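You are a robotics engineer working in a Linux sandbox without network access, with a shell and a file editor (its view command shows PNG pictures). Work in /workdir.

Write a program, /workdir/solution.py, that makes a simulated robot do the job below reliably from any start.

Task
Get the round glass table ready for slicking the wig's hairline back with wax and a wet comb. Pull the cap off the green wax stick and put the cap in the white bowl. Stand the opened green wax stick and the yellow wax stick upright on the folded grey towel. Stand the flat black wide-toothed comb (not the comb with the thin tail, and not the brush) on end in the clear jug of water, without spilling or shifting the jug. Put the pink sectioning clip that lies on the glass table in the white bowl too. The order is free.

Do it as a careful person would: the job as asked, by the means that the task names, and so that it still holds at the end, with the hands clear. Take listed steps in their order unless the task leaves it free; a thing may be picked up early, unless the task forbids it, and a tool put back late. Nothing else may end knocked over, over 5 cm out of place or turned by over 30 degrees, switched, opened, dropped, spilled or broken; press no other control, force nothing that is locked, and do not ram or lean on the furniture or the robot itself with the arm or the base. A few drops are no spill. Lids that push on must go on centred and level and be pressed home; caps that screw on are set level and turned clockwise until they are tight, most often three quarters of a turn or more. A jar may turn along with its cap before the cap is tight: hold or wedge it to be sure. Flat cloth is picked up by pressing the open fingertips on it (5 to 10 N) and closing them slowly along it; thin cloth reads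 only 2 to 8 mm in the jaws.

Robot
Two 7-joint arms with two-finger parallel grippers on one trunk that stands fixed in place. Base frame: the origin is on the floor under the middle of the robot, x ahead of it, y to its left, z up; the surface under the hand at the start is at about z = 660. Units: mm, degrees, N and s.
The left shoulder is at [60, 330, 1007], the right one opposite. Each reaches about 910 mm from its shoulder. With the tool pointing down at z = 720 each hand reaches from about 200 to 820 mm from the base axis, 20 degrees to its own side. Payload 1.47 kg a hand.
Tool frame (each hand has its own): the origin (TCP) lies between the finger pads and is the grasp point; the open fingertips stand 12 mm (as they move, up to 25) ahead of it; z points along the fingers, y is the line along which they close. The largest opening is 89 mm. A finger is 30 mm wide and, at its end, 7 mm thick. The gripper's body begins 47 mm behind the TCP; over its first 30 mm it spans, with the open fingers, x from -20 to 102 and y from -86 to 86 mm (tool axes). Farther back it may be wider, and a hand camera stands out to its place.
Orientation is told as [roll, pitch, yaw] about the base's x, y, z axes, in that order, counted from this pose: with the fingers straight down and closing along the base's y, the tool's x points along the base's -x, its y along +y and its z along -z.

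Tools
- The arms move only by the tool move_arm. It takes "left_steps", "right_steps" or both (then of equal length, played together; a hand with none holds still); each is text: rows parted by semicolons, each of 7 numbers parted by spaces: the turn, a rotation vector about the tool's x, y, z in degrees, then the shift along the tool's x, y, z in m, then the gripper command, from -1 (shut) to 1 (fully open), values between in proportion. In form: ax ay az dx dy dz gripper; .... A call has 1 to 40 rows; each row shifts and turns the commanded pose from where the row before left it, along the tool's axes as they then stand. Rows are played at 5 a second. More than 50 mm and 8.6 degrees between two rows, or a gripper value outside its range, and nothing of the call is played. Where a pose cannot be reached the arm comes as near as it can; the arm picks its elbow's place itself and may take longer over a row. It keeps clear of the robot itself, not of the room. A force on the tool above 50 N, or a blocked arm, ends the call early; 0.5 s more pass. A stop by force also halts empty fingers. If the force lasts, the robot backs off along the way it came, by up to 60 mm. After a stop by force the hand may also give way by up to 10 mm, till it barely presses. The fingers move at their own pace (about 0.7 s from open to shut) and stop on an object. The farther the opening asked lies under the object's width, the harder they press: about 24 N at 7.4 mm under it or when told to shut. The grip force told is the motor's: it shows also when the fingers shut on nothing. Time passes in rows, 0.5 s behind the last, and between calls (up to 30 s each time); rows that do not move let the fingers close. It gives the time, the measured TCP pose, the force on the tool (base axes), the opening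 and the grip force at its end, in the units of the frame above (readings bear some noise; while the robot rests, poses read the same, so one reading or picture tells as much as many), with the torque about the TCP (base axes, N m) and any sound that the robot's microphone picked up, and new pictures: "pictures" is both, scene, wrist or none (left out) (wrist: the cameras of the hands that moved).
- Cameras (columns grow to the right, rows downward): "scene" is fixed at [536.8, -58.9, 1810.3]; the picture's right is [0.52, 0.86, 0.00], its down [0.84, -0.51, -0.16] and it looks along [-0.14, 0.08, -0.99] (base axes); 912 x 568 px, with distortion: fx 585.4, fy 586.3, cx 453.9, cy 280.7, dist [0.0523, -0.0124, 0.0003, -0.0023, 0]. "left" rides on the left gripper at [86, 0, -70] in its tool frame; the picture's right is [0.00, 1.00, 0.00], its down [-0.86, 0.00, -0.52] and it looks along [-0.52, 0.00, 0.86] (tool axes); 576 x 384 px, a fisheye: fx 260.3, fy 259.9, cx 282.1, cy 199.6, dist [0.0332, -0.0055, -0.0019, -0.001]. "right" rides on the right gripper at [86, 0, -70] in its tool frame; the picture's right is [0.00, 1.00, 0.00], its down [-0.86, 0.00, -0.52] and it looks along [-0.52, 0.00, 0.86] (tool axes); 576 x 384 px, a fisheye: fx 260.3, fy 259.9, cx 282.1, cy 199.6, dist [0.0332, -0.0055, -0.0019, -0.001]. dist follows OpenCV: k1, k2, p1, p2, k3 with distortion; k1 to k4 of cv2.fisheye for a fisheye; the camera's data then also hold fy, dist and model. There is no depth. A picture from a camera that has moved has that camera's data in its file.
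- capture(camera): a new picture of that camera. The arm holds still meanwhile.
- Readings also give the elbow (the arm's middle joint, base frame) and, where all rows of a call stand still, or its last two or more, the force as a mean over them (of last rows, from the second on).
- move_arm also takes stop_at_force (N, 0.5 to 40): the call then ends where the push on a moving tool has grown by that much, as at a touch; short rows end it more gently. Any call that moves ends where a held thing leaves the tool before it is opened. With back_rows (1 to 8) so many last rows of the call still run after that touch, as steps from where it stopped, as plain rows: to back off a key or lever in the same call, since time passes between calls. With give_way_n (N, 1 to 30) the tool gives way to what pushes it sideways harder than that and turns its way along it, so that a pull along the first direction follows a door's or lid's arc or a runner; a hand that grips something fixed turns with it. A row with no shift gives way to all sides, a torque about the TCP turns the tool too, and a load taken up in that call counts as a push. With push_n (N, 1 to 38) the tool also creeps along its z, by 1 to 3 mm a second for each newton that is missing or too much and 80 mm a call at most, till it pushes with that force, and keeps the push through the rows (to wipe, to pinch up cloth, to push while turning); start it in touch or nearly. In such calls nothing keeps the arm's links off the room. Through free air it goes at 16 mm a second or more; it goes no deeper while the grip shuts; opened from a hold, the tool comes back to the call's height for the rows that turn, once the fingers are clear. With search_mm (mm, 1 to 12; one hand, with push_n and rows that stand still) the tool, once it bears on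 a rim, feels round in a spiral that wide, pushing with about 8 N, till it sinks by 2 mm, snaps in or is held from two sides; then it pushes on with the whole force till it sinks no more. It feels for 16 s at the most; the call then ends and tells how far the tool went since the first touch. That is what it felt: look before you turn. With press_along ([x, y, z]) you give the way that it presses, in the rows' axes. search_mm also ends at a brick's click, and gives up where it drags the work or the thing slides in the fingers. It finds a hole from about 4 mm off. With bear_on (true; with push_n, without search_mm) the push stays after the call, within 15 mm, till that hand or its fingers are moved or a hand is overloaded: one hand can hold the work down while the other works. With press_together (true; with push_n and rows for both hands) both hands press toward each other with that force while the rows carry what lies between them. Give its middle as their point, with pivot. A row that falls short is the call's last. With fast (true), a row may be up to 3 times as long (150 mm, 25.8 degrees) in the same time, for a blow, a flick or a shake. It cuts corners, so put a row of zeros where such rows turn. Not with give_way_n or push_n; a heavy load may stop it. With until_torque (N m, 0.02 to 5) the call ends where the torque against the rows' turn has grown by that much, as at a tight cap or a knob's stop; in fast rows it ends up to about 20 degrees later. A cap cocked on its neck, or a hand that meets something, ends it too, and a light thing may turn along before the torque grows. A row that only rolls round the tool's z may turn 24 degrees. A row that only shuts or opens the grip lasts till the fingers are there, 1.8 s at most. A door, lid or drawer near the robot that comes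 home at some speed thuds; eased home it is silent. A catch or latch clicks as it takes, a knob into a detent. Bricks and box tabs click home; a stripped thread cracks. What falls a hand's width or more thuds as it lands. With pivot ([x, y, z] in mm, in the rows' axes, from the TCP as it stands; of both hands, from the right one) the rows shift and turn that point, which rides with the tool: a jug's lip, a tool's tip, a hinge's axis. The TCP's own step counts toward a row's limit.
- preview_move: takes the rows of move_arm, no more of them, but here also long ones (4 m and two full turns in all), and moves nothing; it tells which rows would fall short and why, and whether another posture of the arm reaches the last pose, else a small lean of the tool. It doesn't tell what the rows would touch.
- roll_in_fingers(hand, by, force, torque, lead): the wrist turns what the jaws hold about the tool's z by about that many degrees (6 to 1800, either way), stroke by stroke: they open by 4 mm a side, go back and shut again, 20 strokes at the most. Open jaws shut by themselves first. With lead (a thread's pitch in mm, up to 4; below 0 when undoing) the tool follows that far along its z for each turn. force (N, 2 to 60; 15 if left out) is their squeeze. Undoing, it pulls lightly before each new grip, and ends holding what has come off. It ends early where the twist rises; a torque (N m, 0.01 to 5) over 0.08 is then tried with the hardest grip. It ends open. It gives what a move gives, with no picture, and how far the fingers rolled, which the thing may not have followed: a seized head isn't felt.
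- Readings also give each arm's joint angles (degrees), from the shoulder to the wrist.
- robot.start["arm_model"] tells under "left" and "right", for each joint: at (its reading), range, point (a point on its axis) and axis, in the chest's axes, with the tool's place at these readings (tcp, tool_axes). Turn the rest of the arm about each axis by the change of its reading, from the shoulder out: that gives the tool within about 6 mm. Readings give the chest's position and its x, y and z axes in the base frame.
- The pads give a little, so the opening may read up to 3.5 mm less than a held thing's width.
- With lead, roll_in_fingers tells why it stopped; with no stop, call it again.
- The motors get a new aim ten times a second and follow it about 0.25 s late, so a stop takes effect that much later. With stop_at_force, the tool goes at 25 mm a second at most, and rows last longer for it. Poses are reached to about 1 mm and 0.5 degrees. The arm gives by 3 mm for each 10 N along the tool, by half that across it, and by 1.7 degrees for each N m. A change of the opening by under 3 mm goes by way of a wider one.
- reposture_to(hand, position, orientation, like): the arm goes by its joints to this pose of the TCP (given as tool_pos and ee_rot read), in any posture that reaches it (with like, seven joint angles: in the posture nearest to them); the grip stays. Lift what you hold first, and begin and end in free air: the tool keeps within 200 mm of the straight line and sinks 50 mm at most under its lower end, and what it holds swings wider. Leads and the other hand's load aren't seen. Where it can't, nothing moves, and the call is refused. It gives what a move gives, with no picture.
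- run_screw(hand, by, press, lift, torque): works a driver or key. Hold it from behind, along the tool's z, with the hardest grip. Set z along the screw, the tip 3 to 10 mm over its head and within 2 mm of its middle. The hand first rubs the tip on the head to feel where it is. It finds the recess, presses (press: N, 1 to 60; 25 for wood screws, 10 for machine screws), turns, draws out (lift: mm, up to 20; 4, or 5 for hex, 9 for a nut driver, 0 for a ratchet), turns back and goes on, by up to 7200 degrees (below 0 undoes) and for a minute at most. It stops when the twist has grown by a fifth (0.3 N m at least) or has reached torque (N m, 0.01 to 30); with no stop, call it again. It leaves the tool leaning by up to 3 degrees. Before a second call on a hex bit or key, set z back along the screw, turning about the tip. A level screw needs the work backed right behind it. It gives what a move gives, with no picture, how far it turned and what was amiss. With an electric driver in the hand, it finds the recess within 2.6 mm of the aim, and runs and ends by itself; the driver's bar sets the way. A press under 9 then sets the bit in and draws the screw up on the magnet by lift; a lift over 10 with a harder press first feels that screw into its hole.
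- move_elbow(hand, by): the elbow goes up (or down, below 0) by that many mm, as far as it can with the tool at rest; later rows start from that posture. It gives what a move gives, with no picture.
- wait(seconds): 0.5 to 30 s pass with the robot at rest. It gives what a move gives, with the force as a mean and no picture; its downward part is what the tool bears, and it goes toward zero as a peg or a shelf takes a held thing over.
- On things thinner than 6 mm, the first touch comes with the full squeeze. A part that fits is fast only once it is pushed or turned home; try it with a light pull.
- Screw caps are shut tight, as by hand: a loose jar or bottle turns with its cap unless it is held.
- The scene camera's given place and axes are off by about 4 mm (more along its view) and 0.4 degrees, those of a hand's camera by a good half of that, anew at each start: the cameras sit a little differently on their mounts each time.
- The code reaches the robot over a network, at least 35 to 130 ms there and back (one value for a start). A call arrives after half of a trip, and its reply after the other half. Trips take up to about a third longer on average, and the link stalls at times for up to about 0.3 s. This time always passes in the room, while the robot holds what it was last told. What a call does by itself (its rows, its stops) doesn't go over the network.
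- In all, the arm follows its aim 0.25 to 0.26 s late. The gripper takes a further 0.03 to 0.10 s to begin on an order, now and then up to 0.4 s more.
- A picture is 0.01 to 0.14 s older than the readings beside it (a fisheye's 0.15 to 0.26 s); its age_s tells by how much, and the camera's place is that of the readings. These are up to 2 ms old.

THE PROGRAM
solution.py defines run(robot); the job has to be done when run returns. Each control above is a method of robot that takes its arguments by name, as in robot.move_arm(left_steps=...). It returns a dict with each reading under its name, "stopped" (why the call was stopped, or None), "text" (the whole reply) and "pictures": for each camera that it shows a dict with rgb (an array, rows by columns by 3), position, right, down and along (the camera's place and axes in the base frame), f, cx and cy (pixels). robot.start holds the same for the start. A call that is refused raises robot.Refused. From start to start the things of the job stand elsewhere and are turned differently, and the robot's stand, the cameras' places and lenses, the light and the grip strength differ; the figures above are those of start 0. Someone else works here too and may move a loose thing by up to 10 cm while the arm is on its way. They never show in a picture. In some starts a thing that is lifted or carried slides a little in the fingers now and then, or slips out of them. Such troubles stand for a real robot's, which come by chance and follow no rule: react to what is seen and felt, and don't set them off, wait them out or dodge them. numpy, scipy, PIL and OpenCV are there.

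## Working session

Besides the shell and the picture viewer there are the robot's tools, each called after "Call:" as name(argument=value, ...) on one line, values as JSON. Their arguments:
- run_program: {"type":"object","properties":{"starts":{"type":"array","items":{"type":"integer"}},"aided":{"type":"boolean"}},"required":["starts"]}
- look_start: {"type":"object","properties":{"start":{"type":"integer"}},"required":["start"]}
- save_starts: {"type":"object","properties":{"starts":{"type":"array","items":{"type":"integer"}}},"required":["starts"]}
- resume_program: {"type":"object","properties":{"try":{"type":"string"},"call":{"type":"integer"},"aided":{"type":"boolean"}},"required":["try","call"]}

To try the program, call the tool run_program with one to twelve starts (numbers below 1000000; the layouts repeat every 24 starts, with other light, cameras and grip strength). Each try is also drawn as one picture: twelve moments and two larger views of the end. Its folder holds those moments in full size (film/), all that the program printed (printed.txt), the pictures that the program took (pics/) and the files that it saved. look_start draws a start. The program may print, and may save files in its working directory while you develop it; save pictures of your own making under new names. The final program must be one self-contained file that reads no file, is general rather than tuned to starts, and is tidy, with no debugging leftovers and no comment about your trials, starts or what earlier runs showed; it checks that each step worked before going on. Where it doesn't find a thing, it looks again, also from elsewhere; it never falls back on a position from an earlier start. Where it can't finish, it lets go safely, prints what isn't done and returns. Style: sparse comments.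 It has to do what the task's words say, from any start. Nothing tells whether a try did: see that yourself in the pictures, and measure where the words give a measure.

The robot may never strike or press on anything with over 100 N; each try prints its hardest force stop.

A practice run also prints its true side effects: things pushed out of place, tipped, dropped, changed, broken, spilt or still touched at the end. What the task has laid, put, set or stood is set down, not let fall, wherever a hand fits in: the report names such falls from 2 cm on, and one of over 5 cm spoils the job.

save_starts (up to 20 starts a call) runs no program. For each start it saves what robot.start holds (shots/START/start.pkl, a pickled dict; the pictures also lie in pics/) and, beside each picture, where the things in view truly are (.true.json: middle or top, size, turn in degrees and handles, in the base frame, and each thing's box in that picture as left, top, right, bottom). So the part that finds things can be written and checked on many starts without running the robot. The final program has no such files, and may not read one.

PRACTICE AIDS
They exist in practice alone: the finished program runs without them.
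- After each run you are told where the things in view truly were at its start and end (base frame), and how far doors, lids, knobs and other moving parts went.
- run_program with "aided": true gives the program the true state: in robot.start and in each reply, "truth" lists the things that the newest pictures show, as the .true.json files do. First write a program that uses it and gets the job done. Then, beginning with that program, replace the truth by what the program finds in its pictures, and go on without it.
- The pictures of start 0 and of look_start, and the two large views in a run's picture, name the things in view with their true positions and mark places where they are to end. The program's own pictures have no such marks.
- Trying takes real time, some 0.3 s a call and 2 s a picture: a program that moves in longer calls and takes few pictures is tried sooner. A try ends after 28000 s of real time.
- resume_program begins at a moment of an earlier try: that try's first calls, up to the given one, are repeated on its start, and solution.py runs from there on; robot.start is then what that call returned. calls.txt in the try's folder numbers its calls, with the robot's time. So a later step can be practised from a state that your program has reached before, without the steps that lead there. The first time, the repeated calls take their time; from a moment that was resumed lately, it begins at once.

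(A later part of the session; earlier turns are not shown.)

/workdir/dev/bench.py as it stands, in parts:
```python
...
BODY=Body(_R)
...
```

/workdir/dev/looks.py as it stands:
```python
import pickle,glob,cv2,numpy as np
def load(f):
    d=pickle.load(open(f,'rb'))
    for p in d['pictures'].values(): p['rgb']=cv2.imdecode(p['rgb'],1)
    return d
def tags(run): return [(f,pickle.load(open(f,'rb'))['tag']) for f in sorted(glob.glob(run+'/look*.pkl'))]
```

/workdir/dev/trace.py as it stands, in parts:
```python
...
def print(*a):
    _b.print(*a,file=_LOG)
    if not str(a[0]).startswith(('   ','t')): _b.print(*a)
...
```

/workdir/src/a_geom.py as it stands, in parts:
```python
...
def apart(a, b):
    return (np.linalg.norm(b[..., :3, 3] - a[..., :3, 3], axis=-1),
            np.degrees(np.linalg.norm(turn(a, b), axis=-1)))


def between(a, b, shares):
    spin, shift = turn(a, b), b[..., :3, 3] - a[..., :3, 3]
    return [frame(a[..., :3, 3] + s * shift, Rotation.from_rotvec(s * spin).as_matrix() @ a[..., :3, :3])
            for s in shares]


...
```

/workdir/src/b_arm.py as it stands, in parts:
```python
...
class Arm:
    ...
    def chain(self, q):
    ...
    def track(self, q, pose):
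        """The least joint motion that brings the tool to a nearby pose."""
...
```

Call:
run_program(starts=[68,69,70,71,72,73,74,75,76,77,78,79], aided=true)

```text
start 68: the program ran to its end; ended at 312 s after 190 calls; force stops 0; side effects: none; picture: runs/016_start68/film.png
truly, at the start (base frame, mm): green hair wax stick middle [560.0, -100.0, 718.0], turned 90.0 degrees; tint bowl middle [366.0, -87.0, 689.0], turned -3.0 degrees; folded hand towel middle [424.0, 151.0, 687.0], turned -122.0 degrees; yellow hair wax stick middle [777.0, -177.0, 718.0], turned 68.0 degrees; wide-tooth comb middle [219.0, 205.0, 663.0], turned -94.0 degrees; water jug middle [822.0, 230.0, 717.0], turned 108.0 degrees; sectioning clip middle [636.0, 132.0, 665.0], turned 108.0 degrees; foam mousse pump middle [401.0, 450.0, 821.0], slid to -0.0 (shut 0.0, open 13.0); wax stick cap middle [560.0, -100.0, 766.0], turned 90.0 degrees; foam mousse bottle middle [400.0, 450.0, 733.0], turned 90.0 degrees; green wax stick twist base middle [560.0, -100.0, 666.0], turned to -0.0 degrees (shut 0.0, open 540.0); pink clip jaw middle [636.0, 132.0, 672.0], turned to -0.0 degrees (shut 0.0, open 28.0)
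truly, at the end (base frame, mm): green hair wax stick middle [453.0, 189.0, 774.0], turned 48.0 degrees; tint bowl middle [366.0, -87.0, 689.0], turned -4.0 degrees; folded hand towel middle [424.0, 151.0, 687.0], turned -122.0 degrees; yellow hair wax stick middle [402.0, 100.0, 774.0], turned -177.0 degrees; wide-tooth comb middle [851.0, 228.0, 756.0], turned -163.0 degrees; water jug middle [822.0, 230.0, 717.0], turned 108.0 degrees; sectioning clip middle [351.0, -84.0, 694.0], turned 48.0 degrees; foam mousse pump middle [401.0, 450.0, 821.0], slid to -0.0 (shut 0.0, open 13.0); foam mousse bottle middle [400.0, 450.0, 733.0], turned 90.0 degrees; yellow stick wax middle [402.0, 100.0, 815.0], slid to 8.0 (shut 0.0, open 8.0); green wax stick twist base middle [453.0, 189.0, 721.0], turned to 1.7 degrees (shut 0.0, open 540.0)
truly, parts that move: foam mousse pump slides from 0 (shut) to 13 (open) mm: -0 at the start, -0 to -0 on the way, -0 at the end; green wax stick twist base turns from 0 (shut) to 540 (open) degrees: -0 at the start, -0 to 1.7 on the way, 1.7 at the end; pink clip jaw turns from 0 (shut) to 28 (open) degrees: -0 at the start, -0 to -0 on the way, -0 at the end; yellow stick wax slides from 0 (shut) to 8 (open) mm: 8 at the start, 8 to 8 on the way, 8 at the end; yellow wax stick twist base turns from 0 (shut) to 540 (open) degrees: 540 at the start, 537.9 to 540 on the way, 537.9 at the end
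Done.

start 69: the program ran to its end; ended at 371 s after 220 calls; force stops 0; side effects: none; picture: runs/016_start69/film.png
truly, at the start (base frame, mm): green hair wax stick middle [560.0, -50.0, 718.0], turned 90.0 degrees; tint bowl middle [429.0, -36.0, 689.0], turned -14.0 degrees; folded hand towel middle [486.0, 228.0, 687.0], turned -143.0 degrees; yellow hair wax stick middle [777.0, -127.0, 718.0], turned 68.0 degrees; wide-tooth comb middle [239.0, 118.0, 663.0], turned 67.0 degrees; water jug middle [715.0, 245.0, 717.0], turned 81.0 degrees; sectioning clip middle [571.0, -137.0, 665.0], turned -65.0 degrees; wax stick cap middle [560.0, -50.0, 766.0], turned 90.0 degrees; pink clip jaw middle [570.0, -137.0, 672.0], turned to -0.0 degrees (shut 0.0, open 28.0); green wax stick twist base middle [560.0, -50.0, 666.0], turned to -0.0 degrees (shut 0.0, open 540.0); foam mousse pump middle [401.0, 500.0, 821.0], slid to -0.0 (shut 0.0, open 13.0); yellow stick wax middle [777.0, -127.0, 760.0], slid to 8.0 (shut 0.0, open 8.0); foam mousse bottle middle [400.0, 500.0, 733.0], turned 90.0 degrees
truly, at the end (base frame, mm): green hair wax stick middle [533.0, 259.0, 774.0], turned 152.0 degrees; tint bowl middle [431.0, -36.0, 689.0], turned -14.0 degrees; folded hand towel middle [486.0, 228.0, 687.0], turned -143.0 degrees; yellow hair wax stick middle [442.0, 193.0, 774.0], turned 84.0 degrees; wide-tooth comb middle [718.0, 206.0, 756.0], turned 103.0 degrees; water jug middle [715.0, 245.0, 717.0], turned 81.0 degrees; sectioning clip middle [408.0, -38.0, 696.0], turned -119.0 degrees; foam mousse pump middle [401.0, 500.0, 821.0], slid to -0.0 (shut 0.0, open 13.0); yellow stick wax middle [442.0, 193.0, 815.0], slid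 to 8.0 (shut 0.0, open 8.0); foam mousse bottle middle [400.0, 500.0, 733.0], turned 90.0 degrees; yellow wax stick twist base middle [442.0, 193.0, 721.0], turned to 539.6 degrees (shut 0.0, open 540.0); green wax stick twist base middle [533.0, 259.0, 721.0], turned to 0.5 degrees (shut 0.0, open 540.0)
truly, parts that move: pink clip jaw turns from 0 (shut) to 28 (open) degrees: -0 at the start, -0 to 0.1 on the way, -0 at the end; green wax stick twist base turns from 0 (shut) to 540 (open) degrees: -0 at the start, -0 to 0.5 on the way, 0.5 at the end; foam mousse pump slides from 0 (shut) to 13 (open) mm: -0 at the start, -0 to -0 on the way, -0 at the end; yellow stick wax slides from 0 (shut) to 8 (open) mm: 8 at the start, 8 to 8 on the way, 8 at the end; yellow wax stick twist base turns from 0 (shut) to 540 (open) degrees: 540 at the start, 539.6 to 540 on the way, 539.6 at the end
Looking again: the comb cannot be reached that way.
Looking again: the comb cannot be reached that way.
Looking again: the comb cannot be reached that way.
Done.

start 70: the program ran to its end; ended at 323 s after 195 calls; force stops 0; side effects: none; picture: runs/016_start70/film.png
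truly, at the start (base frame, mm): green hair wax stick middle [537.0, -113.0, 718.0], turned 45.0 degrees; tint bowl middle [426.0, 20.0, 689.0], turned 55.0 degrees; folded hand towel middle [643.0, 106.0, 687.0], turned 45.0 degrees; yellow hair wax stick middle [636.0, -322.0, 718.0], turned 23.0 degrees; wide-tooth comb middle [460.0, 251.0, 663.0], turned 102.0 degrees; water jug middle [863.0, 21.0, 717.0], turned 97.0 degrees; sectioning clip middle [498.0, -242.0, 665.0], turned -19.0 degrees; wax stick cap middle [537.0, -113.0, 766.0], turned 45.0 degrees; yellow stick wax middle [636.0, -322.0, 760.0], slid to 8.0 (shut 0.0, open 8.0); pink clip jaw middle [498.0, -242.0, 672.0], turned to -0.0 degrees (shut 0.0, open 28.0)
truly, at the end (base frame, mm): green hair wax stick middle [606.0, 71.0, 774.0], turned 59.0 degrees; tint bowl middle [428.0, 21.0, 689.0], turned 55.0 degrees; folded hand towel middle [643.0, 106.0, 687.0], turned 45.0 degrees; yellow hair wax stick middle [715.0, 141.0, 774.0], turned -67.0 degrees; wide-tooth comb middle [840.0, 0.0, 756.0], turned 23.0 degrees; water jug middle [863.0, 21.0, 717.0], turned 97.0 degrees; sectioning clip middle [408.0, 14.0, 696.0], turned 146.0 degrees
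truly, parts that move: yellow stick wax slides from 0 (shut) to 8 (open) mm: 8 at the start, 8 to 8 on the way, 8 at the end; pink clip jaw turns from 0 (shut) to 28 (open) degrees: -0 at the start, -0 to 0.4 on the way, -0 at the end; yellow wax stick twist base turns from 0 (shut) to 540 (open) degrees: 540 at the start, 539.8 to 540 on the way, 540 at the end; green wax stick twist base turns from 0 (shut) to 540 (open) degrees: -0 at the start, -0 to 0.3 on the way, 0 at the end; foam mousse pump slides from 0 (shut) to 13 (open) mm: -0 at the start, -0 to -0 on the way, -0 at the end; spray trigger turns from 0 (shut) to 22 (open) degrees: -0 at the start, -0 to -0 on the way, -0 at the end
Looking again: the yellow is not where it was.
Looking again: the yellow is not where it was.
Done.

start 71: the program ran to its end; ended at 370 s after 219 calls; force stops 0; side effects: none; picture: runs/016_start71/film.png
truly, at the start (base frame, mm): green hair wax stick middle [510.0, -50.0, 718.0], turned 90.0 degrees; tint bowl middle [336.0, -69.0, 689.0], turned -102.0 degrees; folded hand towel middle [404.0, 228.0, 687.0], turned 160.0 degrees; yellow hair wax stick middle [727.0, -127.0, 718.0], turned 68.0 degrees; wide-tooth comb middle [201.0, 256.0, 663.0], turned 99.0 degrees; water jug middle [632.0, 159.0, 717.0], turned -93.0 degrees; sectioning clip middle [559.0, -140.0, 665.0], turned 110.0 degrees; wax stick cap middle [510.0, -50.0, 766.0], turned 90.0 degrees; foam mousse pump middle [351.0, 500.0, 821.0], slid to -0.0 (shut 0.0, open 13.0); pink clip jaw middle [559.0, -141.0, 672.0], turned to -0.0 degrees (shut 0.0, open 28.0); green wax stick twist base middle [510.0, -50.0, 666.0], turned to -0.0 degrees (shut 0.0, open 540.0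); yellow stick wax middle [727.0, -127.0, 760.0], slid to 8.0 (shut 0.0, open 8.0); foam mousse bottle middle [350.0, 500.0, 733.0], turned 90.0 degrees
truly, at the end (base frame, mm): green hair wax stick middle [459.0, 212.0, 774.0], turned 105.0 degrees; tint bowl middle [336.0, -69.0, 689.0], turned -102.0 degrees; folded hand towel middle [404.0, 228.0, 687.0], turned 160.0 degrees; yellow hair wax stick middle [342.0, 216.0, 774.0], turned 55.0 degrees; wide-tooth comb middle [644.0, 196.0, 755.0], turned -119.0 degrees; water jug middle [632.0, 159.0, 717.0], turned -93.0 degrees; sectioning clip middle [314.0, -72.0, 696.0], turned 132.0 degrees; foam mousse pump middle [351.0, 500.0, 821.0], slid to -0.0 (shut 0.0, open 13.0); yellow stick wax middle [342.0, 216.0, 815.0], slid to 8.0 (shut 0.0, open 8.0); foam mousse bottle middle [350.0, 500.0, 733.0], turned 90.0 degrees; yellow wax stick twist base middle [342.0, 216.0, 721.0], turned to 539.9 degrees (shut 0.0, open 540.0); green wax stick twist base middle [459.0, 212.0, 721.0], turned to 0.0 degrees (shut 0.0, open 540.0)
truly, parts that move: foam mousse pump slides from 0 (shut) to 13 (open) mm: -0 at the start, -0 to -0 on the way, -0 at the end; pink clip jaw turns from 0 (shut) to 28 (open) degrees: -0 at the start, -0 to -0 on the way, -0 at the end; green wax stick twist base turns from 0 (shut) to 540 (open) degrees: -0 at the start, -0 to 0.1 on the way, 0 at the end; yellow stick wax slides from 0 (shut) to 8 (open) mm: 8 at the start, 8 to 8 on the way, 8 at the end; yellow wax stick twist base turns from 0 (shut) to 540 (open) degrees: 540 at the start, 539.9 to 540 on the way, 539.9 at the end
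Looking again: the right arm did not get to its posture.
Looking again: the right arm did not get to its posture.
Looking again: something is in the way to the comb.
Done.

start 72: the program ran to its end; ended at 343 s after 212 calls; force stops 0; side effects: none; picture: runs/016_start72/film.png
truly, at the start (base frame, mm): green hair wax stick middle [467.0, -113.0, 718.0], turned 45.0 degrees; tint bowl middle [326.0, 6.0, 689.0], turned -144.0 degrees; folded hand towel middle [715.0, 132.0, 687.0], turned 153.0 degrees; yellow hair wax stick middle [565.0, -322.0, 718.0], turned 23.0 degrees; wide-tooth comb middle [483.0, 334.0, 663.0], turned -112.0 degrees; water jug middle [647.0, -135.0, 717.0], turned 179.0 degrees; sectioning clip middle [397.0, -158.0, 665.0], turned 133.0 degrees; yellow stick wax middle [565.0, -322.0, 760.0], slid to 8.0 (shut 0.0, open 8.0); wax stick cap middle [467.0, -113.0, 766.0], turned 45.0 degrees; yellow wax stick twist base middle [565.0, -322.0, 666.0], turned to 540.0 degrees (shut 0.0, open 540.0); pink clip jaw middle [397.0, -158.0, 672.0], turned to -0.0 degrees (shut 0.0, open 28.0); green wax stick twist base middle [467.0, -113.0, 666.0], turned to -0.0 degrees (shut 0.0, open 540.0); tail comb middle [714.0, -311.0, 662.0], turned 70.0 degrees; foam mousse pump middle [744.0, 388.0, 821.0], slid to -0.0 (shut 0.0, open 13.0)
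truly, at the end (base frame, mm): green hair wax stick middle [669.0, 158.0, 774.0], turned 26.0 degrees; tint bowl middle [330.0, 5.0, 689.0], turned -142.0 degrees; folded hand towel middle [715.0, 132.0, 687.0], turned 153.0 degrees; yellow hair wax stick middle [757.0, 81.0, 774.0], turned -22.0 degrees; wide-tooth comb middle [680.0, -150.0, 754.0], turned 144.0 degrees; water jug middle [647.0, -135.0, 717.0], turned 179.0 degrees; sectioning clip middle [315.0, -8.0, 695.0], turned -18.0 degrees
truly, parts that move: yellow stick wax slides from 0 (shut) to 8 (open) mm: 8 at the start, 8 to 8 on the way, 8 at the end; yellow wax stick twist base turns from 0 (shut) to 540 (open) degrees: 540 at the start, 540 to 540 on the way, 540 at the end; pink clip jaw turns from 0 (shut) to 28 (open) degrees: -0 at the start, -0 to -0 on the way, -0 at the end; green wax stick twist base turns from 0 (shut) to 540 (open) degrees: -0 at the start, -0 to 0.1 on the way, 0 at the end; foam mousse pump slides from 0 (shut) to 13 (open) mm: -0 at the start, -0 to -0 on the way, -0 at the end
Looking again: the clip slipped out of the fingers.
Looking again: the comb slipped out of the fingers.
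Done.

start 73: the program ran to its end; ended at 613 s after 362 calls; force stops 0; side effects: none; picture: runs/016_start73/film.png
truly, at the start (base frame, mm): green hair wax stick middle [361.0, -361.0, 718.0], turned 45.0 degrees; tint bowl middle [242.0, -242.0, 689.0], turned 141.0 degrees; folded hand towel middle [561.0, -118.0, 687.0], turned 129.0 degrees; yellow hair wax stick middle [459.0, -569.0, 718.0], turned 23.0 degrees; wide-tooth comb middle [234.0, -52.0, 663.0], turned -145.0 degrees; water jug middle [674.0, -367.0, 717.0], turned 140.0 degrees; sectioning clip middle [333.0, -503.0, 665.0], turned 38.0 degrees; wax stick cap middle [361.0, -361.0, 766.0], turned 45.0 degrees; yellow stick wax middle [459.0, -569.0, 760.0], slid to 8.0 (shut 0.0, open 8.0); foam mousse pump middle [637.0, 140.0, 821.0], slid to -0.0 (shut 0.0, open 13.0); pink clip jaw middle [333.0, -503.0, 672.0], turned to -0.0 degrees (shut 0.0, open 28.0); yellow wax stick twist base middle [459.0, -569.0, 666.0], turned to 540.0 degrees (shut 0.0, open 540.0); green wax stick twist base middle [361.0, -361.0, 666.0], turned to -0.0 degrees (shut 0.0, open 540.0); tail comb middle [608.0, -559.0, 662.0], turned 70.0 degrees; foam mousse bottle middle [636.0, 141.0, 733.0], turned 45.0 degrees
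truly, at the end (base frame, mm): green hair wax stick middle [530.0, -78.0, 774.0], turned 77.0 degrees; tint bowl middle [243.0, -244.0, 689.0], turned 142.0 degrees; folded hand towel middle [561.0, -118.0, 687.0], turned 129.0 degrees; yellow hair wax stick middle [597.0, -159.0, 774.0], turned 98.0 degrees; wide-tooth comb middle [669.0, -397.0, 756.0], turned 62.0 degrees; water jug middle [674.0, -367.0, 717.0], turned 140.0 degrees; sectioning clip middle [218.0, -257.0, 697.0], turned -31.0 degrees; yellow stick wax middle [597.0, -159.0, 815.0], slid to 8.0 (shut 0.0, open 8.0); pink clip jaw middle [221.0, -257.0, 703.0], turned to -0.0 degrees (shut 0.0, open 28.0); wax stick cap middle [250.0, -239.0, 681.0], turned 30.0 degrees; foam mousse pump middle [637.0, 140.0, 821.0], slid to -0.0 (shut 0.0, open 13.0)
truly, parts that move: yellow stick wax slides from 0 (shut) to 8 (open) mm: 8 at the start, 8 to 8 on the way, 8 at the end; foam mousse pump slides from 0 (shut) to 13 (open) mm: -0 at the start, -0 to -0 on the way, -0 at the end; pink clip jaw turns from 0 (shut) to 28 (open) degrees: -0 at the start, -0 to -0 on the way, -0 at the end; yellow wax stick twist base turns from 0 (shut) to 540 (open) degrees: 540 at the start, 540 to 540 on the way, 540 at the end; green wax stick twist base turns from 0 (shut) to 540 (open) degrees: -0 at the start, -0 to 0.5 on the way, 0 at the end
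Looking again: something is in the way to the clip.
Looking again: the comb was put on the table for another try.
Looking again: the comb is not where it was.
Looking again: the comb was put on the table for another try.
Looking again: the comb was put on the table for another try.
Done.

start 74: the program ran to its end; ended at 362 s after 220 calls; force stops 0; side effects: none; picture: runs/016_start74/film.png
truly, at the start (base frame, mm): green hair wax stick middle [560.0, -100.0, 718.0], turned 90.0 degrees; tint bowl middle [401.0, -121.0, 689.0], turned 44.0 degrees; folded hand towel middle [503.0, 175.0, 687.0], turned 171.0 degrees; yellow hair wax stick middle [777.0, -177.0, 718.0], turned 68.0 degrees; wide-tooth comb middle [232.0, 64.0, 663.0], turned -72.0 degrees; water jug middle [734.0, 64.0, 717.0], turned 36.0 degrees; sectioning clip middle [660.0, -212.0, 665.0], turned -26.0 degrees; wax stick cap middle [560.0, -100.0, 766.0], turned 90.0 degrees; green wax stick twist base middle [560.0, -100.0, 666.0], turned to -0.0 degrees (shut 0.0, open 540.0); foam mousse pump middle [401.0, 450.0, 821.0], slid to -0.0 (shut 0.0, open 13.0); pink clip jaw middle [659.0, -211.0, 672.0], turned to -0.0 degrees (shut 0.0, open 28.0); yellow stick wax middle [777.0, -177.0, 760.0], slid to 8.0 (shut 0.0, open 8.0)
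truly, at the end (base frame, mm): green hair wax stick middle [558.0, 170.0, 774.0], turned 74.0 degrees; tint bowl middle [401.0, -121.0, 689.0], turned 44.0 degrees; folded hand towel middle [503.0, 175.0, 687.0], turned 171.0 degrees; yellow hair wax stick middle [447.0, 188.0, 774.0], turned 54.0 degrees; wide-tooth comb middle [724.0, 31.0, 756.0], turned 86.0 degrees; water jug middle [734.0, 64.0, 717.0], turned 36.0 degrees; sectioning clip middle [391.0, -136.0, 695.0], turned -3.0 degrees; foam mousse pump middle [401.0, 450.0, 821.0], slid to -0.0 (shut 0.0, open 13.0); yellow stick wax middle [447.0, 188.0, 815.0], slid to 8.0 (shut 0.0, open 8.0); foam mousse bottle middle [400.0, 450.0, 733.0], turned 90.0 degrees; yellow wax stick twist base middle [447.0, 188.0, 721.0], turned to 539.8 degrees (shut 0.0, open 540.0)
truly, parts that move: green wax stick twist base turns from 0 (shut) to 540 (open) degrees: -0 at the start, -0 to 0.4 on the way, 0.1 at the end; foam mousse pump slides from 0 (shut) to 13 (open) mm: -0 at the start, -0 to -0 on the way, -0 at the end; pink clip jaw turns from 0 (shut) to 28 (open) degrees: -0 at the start, -0 to -0 on the way, -0 at the end; yellow stick wax slides from 0 (shut) to 8 (open) mm: 8 at the start, 8 to 8 on the way, 8 at the end; yellow wax stick twist base turns from 0 (shut) to 540 (open) degrees: 540 at the start, 539.8 to 540 on the way, 539.8 at the end
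Looking again: the comb slipped out of the fingers.
Done.

start 75: the program ran to its end; ended at 343 s after 201 calls; force stops 0; side effects: mousse tipped; mousse was pushed out of place; picture: runs/016_start75/film.png
truly, at the start (base frame, mm): green hair wax stick middle [510.0, -100.0, 718.0], turned 90.0 degrees; tint bowl middle [390.0, -154.0, 689.0], turned -12.0 degrees; folded hand towel middle [428.0, 162.0, 687.0], turned -96.0 degrees; yellow hair wax stick middle [727.0, -177.0, 718.0], turned 68.0 degrees; wide-tooth comb middle [278.0, 299.0, 663.0], turned -92.0 degrees; water jug middle [625.0, 31.0, 717.0], turned 21.0 degrees; sectioning clip middle [606.0, -109.0, 665.0], turned -17.0 degrees; wax stick cap middle [510.0, -100.0, 766.0], turned 90.0 degrees; foam mousse pump middle [351.0, 450.0, 821.0], slid to -0.0 (shut 0.0, open 13.0); green wax stick twist base middle [510.0, -100.0, 666.0], turned to -0.0 degrees (shut 0.0, open 540.0); yellow stick wax middle [727.0, -177.0, 760.0], slid to 8.0 (shut 0.0, open 8.0); pink clip jaw middle [605.0, -109.0, 672.0], turned to -0.0 degrees (shut 0.0, open 28.0); foam mousse bottle middle [350.0, 450.0, 733.0], turned 90.0 degrees
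truly, at the end (base frame, mm): green hair wax stick middle [439.0, 216.0, 774.0], turned 164.0 degrees; tint bowl middle [391.0, -156.0, 689.0], turned -12.0 degrees; folded hand towel middle [428.0, 162.0, 687.0], turned -96.0 degrees; yellow hair wax stick middle [426.0, 105.0, 774.0], turned 141.0 degrees; wide-tooth comb middle [638.0, 43.0, 756.0], turned -143.0 degrees; water jug middle [625.0, 31.0, 717.0], turned 21.0 degrees; sectioning clip middle [376.0, -144.0, 696.0], turned 89.0 degrees; yellow stick wax middle [426.0, 105.0, 815.0], slid to 8.0 (shut 0.0, open 8.0); foam mousse bottle middle [396.0, 385.0, 685.0], turned 35.0 degrees; green wax stick twist base middle [439.0, 216.0, 721.0], turned to 0.8 degrees (shut 0.0, open 540.0); foam mousse pump middle [448.0, 314.0, 684.0], slid to -0.0 (shut 0.0, open 13.0)
truly, parts that move: foam mousse pump slides from 0 (shut) to 13 (open) mm: -0 at the start, -0 to -0 on the way, -0 at the end; green wax stick twist base turns from 0 (shut) to 540 (open) degrees: -0 at the start, -0 to 0.8 on the way, 0.8 at the end; yellow stick wax slides from 0 (shut) to 8 (open) mm: 8 at the start, 8 to 8 on the way, 8 at the end; pink clip jaw turns from 0 (shut) to 28 (open) degrees: -0 at the start, -0 to -0 on the way, -0 at the end; yellow wax stick twist base turns from 0 (shut) to 540 (open) degrees: 540 at the start, 539.2 to 540 on the way, 539.2 at the end
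Looking again: the comb had to be put down where it was.
Done.

start 76: the program ran to its end; ended at 306 s after 198 calls; force stops 0; side effects: none; picture: runs/016_start76/film.png
truly, at the start (base frame, mm): green hair wax stick middle [537.0, -113.0, 718.0], turned 45.0 degrees; tint bowl middle [418.0, 11.0, 689.0], turned -76.0 degrees; folded hand towel middle [625.0, 148.0, 687.0], turned 52.0 degrees; yellow hair wax stick middle [636.0, -322.0, 718.0], turned 23.0 degrees; wide-tooth comb middle [601.0, 387.0, 663.0], turned 30.0 degrees; water jug middle [790.0, -22.0, 717.0], turned -128.0 degrees; sectioning clip middle [714.0, -261.0, 665.0], turned -135.0 degrees; wax stick cap middle [537.0, -113.0, 766.0], turned 45.0 degrees; yellow stick wax middle [636.0, -322.0, 760.0], slid to 8.0 (shut 0.0, open 8.0); green wax stick twist base middle [537.0, -113.0, 666.0], turned to -0.0 degrees (shut 0.0, open 540.0); yellow wax stick twist base middle [636.0, -322.0, 666.0], turned to 540.0 degrees (shut 0.0, open 540.0)
truly, at the end (base frame, mm): green hair wax stick middle [660.0, 197.0, 774.0], turned 60.0 degrees; tint bowl middle [420.0, 13.0, 689.0], turned -76.0 degrees; folded hand towel middle [625.0, 148.0, 687.0], turned 52.0 degrees; yellow hair wax stick middle [593.0, 105.0, 774.0], turned 9.0 degrees; wide-tooth comb middle [812.0, -36.0, 756.0], turned 128.0 degrees; water jug middle [790.0, -22.0, 717.0], turned -128.0 degrees; sectioning clip middle [403.0, 9.0, 695.0], turned -49.0 degrees; yellow stick wax middle [593.0, 105.0, 815.0], slid to 8.0 (shut 0.0, open 8.0)
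truly, parts that move: yellow stick wax slides from 0 (shut) to 8 (open) mm: 8 at the start, 8 to 8 on the way, 8 at the end; green wax stick twist base turns from 0 (shut) to 540 (open) degrees: -0 at the start, -0 to 0.1 on the way, 0 at the end; yellow wax stick twist base turns from 0 (shut) to 540 (open) degrees: 540 at the start, 539.9 to 540 on the way, 539.9 at the end; pink clip jaw turns from 0 (shut) to 28 (open) degrees: -0 at the start, -0 to -0 on the way, -0 at the end; foam mousse pump slides from 0 (shut) to 13 (open) mm: -0 at the start, -0 to -0 on the way, -0 at the end
Looking again: the yellow is not where it was.
Looking again: the yellow is not where it was.
Done.

start 77: the program ran to its end; ended at 397 s after 241 calls; force stops 0; side effects: none; picture: runs/016_start77/film.png
truly, at the start (base frame, mm): green hair wax stick middle [560.0, 0.0, 718.0], turned 90.0 degrees; tint bowl middle [413.0, 34.0, 689.0], turned 29.0 degrees; folded hand towel middle [517.0, 321.0, 687.0], turned 103.0 degrees; yellow hair wax stick middle [777.0, -77.0, 718.0], turned 68.0 degrees; wide-tooth comb middle [258.0, 392.0, 663.0], turned 112.0 degrees; water jug middle [852.0, 253.0, 717.0], turned 107.0 degrees; sectioning clip middle [720.0, 19.0, 665.0], turned 41.0 degrees; wax stick cap middle [560.0, 0.0, 766.0], turned 90.0 degrees; foam mousse pump middle [401.0, 550.0, 821.0], slid to -0.0 (shut 0.0, open 13.0); foam mousse bottle middle [400.0, 550.0, 733.0], turned 90.0 degrees
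truly, at the end (base frame, mm): green hair wax stick middle [506.0, 378.0, 774.0], turned 117.0 degrees; tint bowl middle [416.0, 33.0, 689.0], turned 29.0 degrees; folded hand towel middle [517.0, 321.0, 687.0], turned 103.0 degrees; yellow hair wax stick middle [522.0, 272.0, 774.0], turned 126.0 degrees; wide-tooth comb middle [839.0, 265.0, 756.0], turned -56.0 degrees; water jug middle [852.0, 253.0, 717.0], turned 107.0 degrees; sectioning clip middle [401.0, 19.0, 696.0], turned -6.0 degrees; foam mousse pump middle [401.0, 550.0, 821.0], slid to -0.0 (shut 0.0, open 13.0); yellow stick wax middle [522.0, 272.0, 815.0], slid to 8.0 (shut 0.0, open 8.0); foam mousse bottle middle [400.0, 550.0, 733.0], turned 90.0 degrees; yellow wax stick twist base middle [522.0, 272.0, 721.0], turned to 539.7 degrees (shut 0.0, open 540.0)
truly, parts that move: foam mousse pump slides from 0 (shut) to 13 (open) mm: -0 at the start, -0 to -0 on the way, -0 at the end; yellow stick wax slides from 0 (shut) to 8 (open) mm: 8 at the start, 8 to 8 on the way, 8 at the end; green wax stick twist base turns from 0 (shut) to 540 (open) degrees: -0 at the start, -0 to 0.1 on the way, 0 at the end; pink clip jaw turns from 0 (shut) to 28 (open) degrees: -0 at the start, -0 to -0 on the way, -0 at the end; yellow wax stick twist base turns from 0 (shut) to 540 (open) degrees: 540 at the start, 539.7 to 540 on the way, 539.7 at the end
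Looking again: the clip slipped out of the fingers.
Looking again: the fingers missed the comb.
Looking again: the comb slipped out of the fingers.
Done.

start 78: the program ran to its end; ended at 327 s after 196 calls; force stops 0; side effects: none; picture: runs/016_start78/film.png
truly, at the start (base frame, mm): green hair wax stick middle [560.0, 0.0, 718.0], turned 90.0 degrees; tint bowl middle [251.0, 150.0, 689.0], turned -111.0 degrees; folded hand towel middle [521.0, 245.0, 687.0], turned 78.0 degrees; yellow hair wax stick middle [777.0, -77.0, 718.0], turned 68.0 degrees; wide-tooth comb middle [279.0, 357.0, 663.0], turned 19.0 degrees; water jug middle [767.0, 264.0, 717.0], turned -83.0 degrees; sectioning clip middle [669.0, -96.0, 665.0], turned -162.0 degrees; wax stick cap middle [560.0, 0.0, 766.0], turned 90.0 degrees; green wax stick twist base middle [560.0, 0.0, 666.0], turned to -0.0 degrees (shut 0.0, open 540.0); pink clip jaw middle [670.0, -96.0, 672.0], turned to -0.0 degrees (shut 0.0, open 28.0); yellow stick wax middle [777.0, -77.0, 760.0], slid to 8.0 (shut 0.0, open 8.0); foam mousse pump middle [401.0, 550.0, 821.0], slid to -0.0 (shut 0.0, open 13.0)
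truly, at the end (base frame, mm): green hair wax stick middle [532.0, 303.0, 774.0], turned 150.0 degrees; tint bowl middle [251.0, 150.0, 689.0], turned -112.0 degrees; folded hand towel middle [521.0, 245.0, 687.0], turned 78.0 degrees; yellow hair wax stick middle [501.0, 182.0, 774.0], turned 127.0 degrees; wide-tooth comb middle [788.0, 258.0, 756.0], turned 148.0 degrees; water jug middle [767.0, 264.0, 717.0], turned -83.0 degrees; sectioning clip middle [238.0, 165.0, 695.0], turned -109.0 degrees; foam mousse pump middle [401.0, 550.0, 821.0], slid to -0.0 (shut 0.0, open 13.0); yellow stick wax middle [501.0, 182.0, 815.0], slid to 8.0 (shut 0.0, open 8.0); foam mousse bottle middle [400.0, 550.0, 733.0], turned 90.0 degrees; yellow wax stick twist base middle [501.0, 182.0, 721.0], turned to 540.0 degrees (shut 0.0, open 540.0)
truly, parts that move: green wax stick twist base turns from 0 (shut) to 540 (open) degrees: -0 at the start, -0 to 0.5 on the way, 0.5 at the end; pink clip jaw turns from 0 (shut) to 28 (open) degrees: -0 at the start, -0 to -0 on the way, -0 at the end; yellow stick wax slides from 0 (shut) to 8 (open) mm: 8 at the start, 8 to 8 on the way, 8 at the end; foam mousse pump slides from 0 (shut) to 13 (open) mm: -0 at the start, -0 to -0 on the way, -0 at the end; yellow wax stick twist base turns from 0 (shut) to 540 (open) degrees: 540 at the start, 539.8 to 540 on the way, 540 at the end
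Done.

start 79: the program ran to its end; ended at 351 s after 202 calls; force stops 0; side effects: none; picture: runs/016_start79/film.png
truly, at the start (base frame, mm): green hair wax stick middle [510.0, -100.0, 718.0], turned 90.0 degrees; tint bowl middle [323.0, -127.0, 689.0], turned 85.0 degrees; folded hand towel middle [454.0, 216.0, 687.0], turned -169.0 degrees; yellow hair wax stick middle [727.0, -177.0, 718.0], turned 68.0 degrees; wide-tooth comb middle [222.0, 167.0, 663.0], turned 71.0 degrees; water jug middle [668.0, -4.0, 717.0], turned 129.0 degrees; sectioning clip middle [555.0, -239.0, 665.0], turned 172.0 degrees; wax stick cap middle [510.0, -100.0, 766.0], turned 90.0 degrees; foam mousse pump middle [351.0, 450.0, 821.0], slid to -0.0 (shut 0.0, open 13.0); pink clip jaw middle [556.0, -239.0, 672.0], turned to -0.0 degrees (shut 0.0, open 28.0); foam mousse bottle middle [350.0, 450.0, 733.0], turned 90.0 degrees
truly, at the end (base frame, mm): green hair wax stick middle [508.0, 227.0, 774.0], turned 103.0 degrees; tint bowl middle [323.0, -127.0, 689.0], turned 85.0 degrees; folded hand towel middle [454.0, 216.0, 687.0], turned -169.0 degrees; yellow hair wax stick middle [401.0, 210.0, 774.0], turned 53.0 degrees; wide-tooth comb middle [692.0, 9.0, 756.0], turned -130.0 degrees; water jug middle [668.0, -4.0, 717.0], turned 129.0 degrees; sectioning clip middle [305.0, -120.0, 696.0], turned -151.0 degrees; foam mousse pump middle [351.0, 450.0, 821.0], slid to -0.0 (shut 0.0, open 13.0); yellow stick wax middle [401.0, 210.0, 815.0], slid to 8.0 (shut 0.0, open 8.0); foam mousse bottle middle [350.0, 450.0, 733.0], turned 90.0 degrees; green wax stick twist base middle [507.0, 227.0, 721.0], turned to 0.1 degrees (shut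 0.0, open 540.0)
truly, parts that move: foam mousse pump slides from 0 (shut) to 13 (open) mm: -0 at the start, -0 to -0 on the way, -0 at the end; pink clip jaw turns from 0 (shut) to 28 (open) degrees: -0 at the start, -0 to -0 on the way, -0 at the end; yellow stick wax slides from 0 (shut) to 8 (open) mm: 8 at the start, 8 to 8 on the way, 8 at the end; yellow wax stick twist base turns from 0 (shut) to 540 (open) degrees: 540 at the start, 539.5 to 540 on the way, 539.5 at the end; green wax stick twist base turns from 0 (shut) to 540 (open) degrees: -0 at the start, -0 to 0.1 on the way, 0.1 at the end
Looking again: something is in the way to the comb.
Done.
```

```bash
cd /workdir && sed -n '/STEP comb/,$p' runs/016_start75/log.txt | grep -vE '^      (towel|bowl|yellow|green|cap|clip)' | cut -c1-230 | head -40; echo; grep -h -B1 'slipped' runs/016_*/log.txt | grep ' t[0-9]' | cut -c1-80; grep -h refused runs/016_*/log.txt | cut -c1-260
```

```text
t229 STEP comb left cost 7.1 jug
   look21 left comb - t244 cpu42 shift [12. -4.  0.]
      comb: comb q0.77 s1.00 v1.8 e3.7 -> at [278. 301. 663.] ERR 2
   look22 left comb - t247 cpu42 shift [12. -4.  0.]
      comb: comb q0.79 s1.00 v1.6 e3.1 -> at [278. 301. 663.] ERR 2
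   look23 left comb - t249 cpu43 shift [12. -4.  0.]
      comb: comb q0.79 s1.00 v1.6 e2.9 -> at [279. 299. 663.] ERR 1
   t254 l [271. 366. 685.] gap 49.7 touch 
   t265 l [ 561.  140. 1016.] gap 25.1  ['as the arm can: row 38 (row 38: joint 2, 7 at its end (1 is at the shoulder); short by 4.0 mm and 2.0 degrees)']
   t266 l [ 561.  138. 1017.] gap 25.1  [' as the arm can: row 1 (row 1: joint 2, 7 at its end (1 is at the shoulder); short by 12.0 mm and 5.0 degrees)']
   t270 l [ 560.  136. 1003.] gap 25.1  ['r as the arm can: row 5 (row 5: joint 2, 7 at its end (1 is at the shoulder); short by 6.0 mm and 1.0 degrees)']
   t271 l [558. 135. 988.] gap 25.1  ['r as the arm can: row 5 (row 5: joint 2, 7 at its end (1 is at the shoulder); short by 6.0 mm and 1.0 degrees)']
   t273 l [557. 134. 973.] gap 25.1  ['r as the arm can: row 5 (row 5: joint 2, 7 at its end (1 is at the shoulder); short by 5.0 mm and 1.0 degrees)']
   t274 l [557. 135. 973.] gap 41.9  ['heard: thud']
   t275 l [547. 153. 977.] gap 41.9  ['r as the arm can: row 4 (row 4: joint 2, 7 at its end (1 is at the shoulder); short by 8.0 mm and 1.0 degrees)']
Looking again: the comb had to be put down where it was.
   look24 survey t286 cpu46 shift [12. -4.  0.]
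      jug: jug q0.90 s1.00 v2.5 e5.2 -> kept ERR 3
      bottle: bottle q0.35 s0.69 v-0.4 e8.5 ANY bottle q0.43 s0.74 v-0.3 e9.0 -> kept ERR 86
      comb: ANY comb q0.73 s1.00 v3.7 e5.0 -> at [718. 185. 663.] ERR 4
t286 STEP comb left cost 7.2 jug
   look25 left comb - t302 cpu53 shift [12. -4.  0.]
      comb: comb q0.76 s1.00 v1.8 e3.7 -> at [716. 184. 663.] ERR 2
   look26 left comb - t304 cpu54 shift [12. -4.  0.]
      comb: comb q0.72 s1.00 v1.7 e3.1 -> at [716. 184. 663.] ERR 2
   look27 left comb - t306 cpu54 shift [12. -4.  0.]
      comb: comb q0.71 s0.72 v1.2 e5.2 -> kept ERR 2
   t311 l [784. 233. 685.] gap 49.5 touch 
   look28 left jug comb t320 cpu55 shift [12. -4.  0.]
      jug: jug q0.86 s1.00 v1.4 e5.3 -> kept ERR 3
   t331 l [622.  44. 854.] gap 26.4 touch 
   look29 survey t343 cpu55 shift [12. -4.  0.]
      jug: jug q0.83 s1.00 v2.0 e5.2 -> kept ERR 3
      bottle: bottle q0.62 s0.33 v0.2 e9.4 -> at [200. 538. 660.] ERR 249
      new in jug 0.75
Done.

   t205 l [ 403. -159.  792.] gap 0.0 stopped in row 8 (left hand): the held thi
   t287 l [553. 221. 909.] gap 0.0 stopped in row 19 (left hand): the held thing
   t297 r [249. 132. 802.] gap 0.1 stopped in row 8 (right hand): the held thing
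   t207 r [603.   7. 803.] gap 0.0 stopped in row 11 (right hand): the held thin
   t332 l [293. 230. 814.] gap 0.2 stopped in row 8 (left hand): the held thing 
   refused right [219. 232. 930.] [  41.   33.   39.   86.  -11.   72. -108.] it found no way there; nothing moved
   refused right [215. 257. 930.] [  37.   44.   53.   77.  -24.   77. -100.] it found no way there; nothing moved
```

View /workdir/runs/016_start75/film.png

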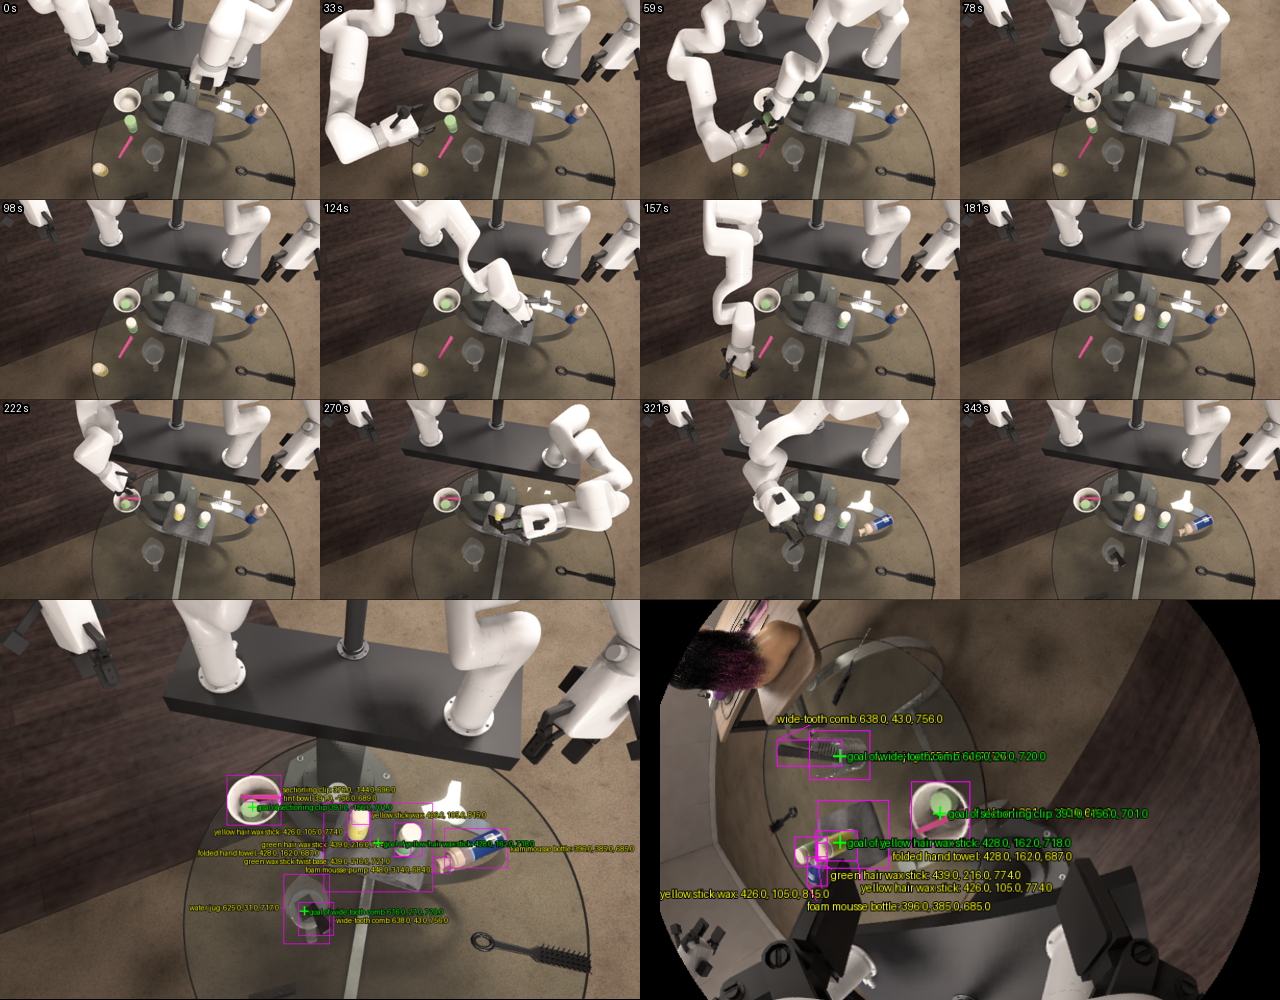

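```bash
cd /workdir && cat > dev/b_track.py <<'P'
exec(open('dev/bench.py').read())
np.set_printoptions(precision=0,suppress=True,linewidth=170)
def moves(run):
    f=open(run+'/moves.pkl','rb')
    while True:
        try: yield pickle.load(f)
        except EOFError: return
def predict(arm,q,aim,poses,pace=22):
    Q=[q[None]];now=aim
    for p in poses:
        d,a=apart(now,p);n=int(max(1,np.ceil(d/pace),np.ceil(4*a/pace)))
        for s in between(now,p,np.arange(1,n+1)/n): Q.append(arm.track(Q[-1],s[None]))
        now=p
    return np.concatenate(Q)
if __name__=='__main__':
  E=[]
  for run in sorted(glob.glob('runs/01[2-9]_*')):
    for hand,q,aim,poses,o,q2,ok in moves(run):
        if o=='preview' or 'stop_at_force' in o or 'push_n' in o: continue
        arm=BODY.arms[hand];Q=predict(arm,q,aim,poses)
        if len(Q)<14: continue
        e=np.linalg.norm(arm.chain(Q[-1])[1]-arm.chain(q2)[1]);E.append(e)
        if e>70 or not ok: print(run[5:],hand[0],len(Q),ok,'elbow err %.0f'%e,q,'->',Q[-1],q2,'min margin %.0f'%np.minimum(Q-arm.low,arm.high-Q).min())
  print(len(E),np.percentile(E,[50,75,90,95,99]));print(arm.low,arm.high)
P
python dev/b_track.py | cut -c1-220 | tail -32
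```

```text
012_start51 l 45 False elbow err 223 [-74.  41.  66. 158. 101. -28. -27.] -> [ -54.   65.   80.  102.   36.   48. -109.] [-104.   49.  105.  153.  132.  -54.  -50.] min margin 23
012_start52 r 39 False elbow err 32 [ 26.  61. -29.  79.  34.  49. 120.] -> [ 78.  22. -48. 146. -42. -32.  39.] [ 63.  23. -39. 136.  -6.  -2.  78.] min margin 34
014_start59 r 38 False elbow err 244 [ 54.  53.  22.  93. -42.  34.  63.] -> [-5. 61. 50. 66. 55. 65. 70.] [ 49.  37.  30.  96. -33.  46.  56.] min margin 57
016_start72 l 15 False elbow err 149 [ 37.  55.  23.  88. -27.  43.  24.] -> [ 63.   8. -20. 163. -24. -34.   9.] [ 31.  37.  27. 101. -24.  42.  22.] min margin 18
016_start72 l 36 False elbow err 212 [  8.  33. -19. 126.  37.  33.  27.] -> [ 21.  41.  16.  96. -18. -25.   2.] [ 28.  -1. -16. 137.   9.  22.  40.] min margin 44
016_start74 r 33 False elbow err 69 [ 39.  45.  33. 110. -42.  47.  -8.] -> [ 43.  42. -19.  93. -14. -25.  24.] [ 33.  31.  41. 112. -32.  57. -16.] min margin 60
016_start75 l 45 False elbow err 222 [-73.  40.  66. 158. 102. -27. -28.] -> [ -54.   65.   80.  102.   36.   48. -110.] [ -52.  118.  126.  115.  102.  -52. -175.] min margin 23
016_start77 r 21 False elbow err 76 [ 25.  66.   4.  64.  -1.  40. -14.] -> [34. 31.  4. 98. 17. 78. 31.] [29. 45.  3. 79.  2. 58.  1.] min margin 52
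016_start77 l 42 False elbow err 256 [ 38.  16.  -9. 157. -23.  25. -16.] -> [ 22.  39. -22.  74.  19.   9.  -5.] [ 38. -13.  -6. 158. -16.  52. -24.] min margin 22
180 [  2.   4.   7.  28. 228.]
[-175. -116. -175.   -3. -175.  -95. -175.] [175. 118. 175. 181. 175. 178. 175.]
```

```bash
cd /workdir && sed -n '/STEP comb/,$p' runs/016_start73/log.txt | grep -vE '^      (towel|bowl|yellow|green|cap|clip|bottle)|look[0-9]+ (survey|left comb|right comb)|comb: comb q0.[5-9]' | cut -c1-170 | head -50; for s in 70 76; do grep -B4 'yellow is not' runs/016_start$s/log.txt | cut -c1-120; done
```

```text
t251 STEP comb left cost 9.6 slide
   t277 l [243. -15. 688.] gap 66.3 touch 
      jug: jug q0.75 s1.00 v1.6 e4.7 -> kept ERR 4
t289 STEP comb right cost 0.2 jug
   t314 r [302.  -0. 685.] gap 49.8 touch 
   look30 right jug comb t326 cpu73 shift [ 5. 12.  0.]
      jug: jug q0.76 s1.00 v0.6 e7.1 -> at [ 673. -396.  660.] ERR 24
   look31 right jug comb t329 cpu74 shift [ 5. 12.  0.]
      jug: jug q0.74 s1.00 v0.6 e7.2 -> kept ERR 24
   t333 r [ 681. -413.  946.] gap 24.5 touch 
   look32 right jug comb t337 cpu75 shift [ 5. 12.  0.]
      jug: jug q0.76 s1.00 v0.6 e7.1 -> at [ 673. -392.  660.] ERR 20
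   t342 r [ 683. -405.  946.] gap 24.5 touch 
   t358 r [391.  69. 688.] gap 23.2 touch 
Looking again: the comb was put on the table for another try.
      jug: jug q0.75 s1.00 v1.6 e4.7 -> at [ 685. -371.  660.] ERR 4
t368 STEP comb right cost 0.3 jug
      comb: comb q0.33 s1.00 v0.5 e2.9 -> LOST
Looking again: the comb is not where it was.
      jug: jug q0.76 s1.00 v1.6 e4.7 -> at [ 685. -371.  660.] ERR 4
      comb: ANY comb q0.65 s1.00 v3.4 e5.9 -> at [362. 107. 663.] ERR 6
t393 STEP comb right cost 0.2 jug
   t420 r [356. 174. 685.] gap 50.1 touch 
   look41 right jug comb t433 cpu91 shift [ 5. 12.  0.]
      jug: jug q0.75 s1.00 v0.6 e7.2 -> at [ 673. -396.  660.] ERR 24
   look42 right jug comb t436 cpu92 shift [ 5. 12.  0.]
      jug: jug q0.76 s1.00 v0.6 e7.1 -> at [ 673. -396.  660.] ERR 24
   t441 r [ 680. -412.  951.] gap 25.1 touch 
   look43 right jug comb t444 cpu92 shift [ 5. 12.  0.]
      jug: jug q0.75 s1.00 v0.6 e7.2 -> kept ERR 24
   t449 r [ 683. -409.  950.] gap 25.1 touch 
   t464 r [389. 102. 688.] gap 25.1 touch 
Looking again: the comb was put on the table for another try.
      jug: jug q0.75 s1.00 v1.6 e4.7 -> at [ 685. -370.  660.] ERR 5
t477 STEP comb right cost 0.2 jug
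   t500 r [390. 106. 685.] gap 50.1 touch 
   look48 right jug comb t512 cpu99 shift [ 5. 12.  0.]
      jug: jug q0.75 s1.00 v0.6 e7.2 -> at [ 673. -398.  660.] ERR 27
   look49 right jug comb t515 cpu99 shift [ 5. 12.  0.]
      jug: jug q0.76 s1.00 v0.6 e7.1 -> at [ 672. -396.  660.] ERR 24
   t520 r [ 682. -411.  949.] gap 25.2 touch 
   look50 right jug comb t523 cpu100 shift [ 5. 12.  0.]
      jug: jug q0.77 s1.00 v0.6 e7.0 -> at [ 673. -396.  660.] ERR 24
   t528 r [ 682. -410.  949.] gap 25.2 touch 
   t544 r [387. 102. 688.] gap 24.5 touch 
Looking again: the comb was put on the table for another try.
      jug: jug q0.75 s1.00 v1.6 e4.7 -> at [ 685. -371.  660.] ERR 4
t555 STEP comb right cost 1.4 jug
   t577 r [391. 109. 685.] gap 50.0 touch 
   look55 right jug comb t589 cpu105 shift [ 5. 12.  0.]
   look11 right yellow - t145 cpu30 shift [2. 2. 0.]
      yellow: yellow q0.84 s0.87 v0.7 e4.4 -> at [ 638. -321.  660.] ERR 2
   look12 right yellow - t148 cpu30 shift [2. 2. 0.]
      yellow: yellow q0.02 s0.60 v-0.6 e9.8 -> LOST
Looking again: the yellow is not where it was.
--
   look14 right yellow - t166 cpu35 shift [2. 2. 0.]
      yellow: yellow q0.86 s0.86 v0.7 e4.3 -> at [ 637. -321.  660.] ERR 1
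   look15 right yellow - t169 cpu35 shift [2. 2. 0.]
      yellow: yellow q0.01 s0.68 v-0.7 e9.9 -> LOST
Looking again: the yellow is not where it was.
   look11 right yellow - t142 cpu28 shift [-4.  2.  0.]
      yellow: yellow q0.83 s0.72 v0.6 e5.4 -> at [ 635. -325.  660.] ERR 3
   look12 right yellow - t145 cpu28 shift [-4.  2.  0.]
      yellow: yellow q0.00 s0.79 v-0.8 e9.9 -> LOST
Looking again: the yellow is not where it was.
--
   look14 right yellow - t161 cpu33 shift [-4.  2.  0.]
      yellow: yellow q0.85 s0.78 v0.6 e4.9 -> at [ 638. -324.  660.] ERR 3
   look15 right yellow - t163 cpu33 shift [-4.  2.  0.]
      yellow: yellow q0.00 s0.98 v-1.0 e9.9 -> LOST
Looking again: the yellow is not where it was.
```

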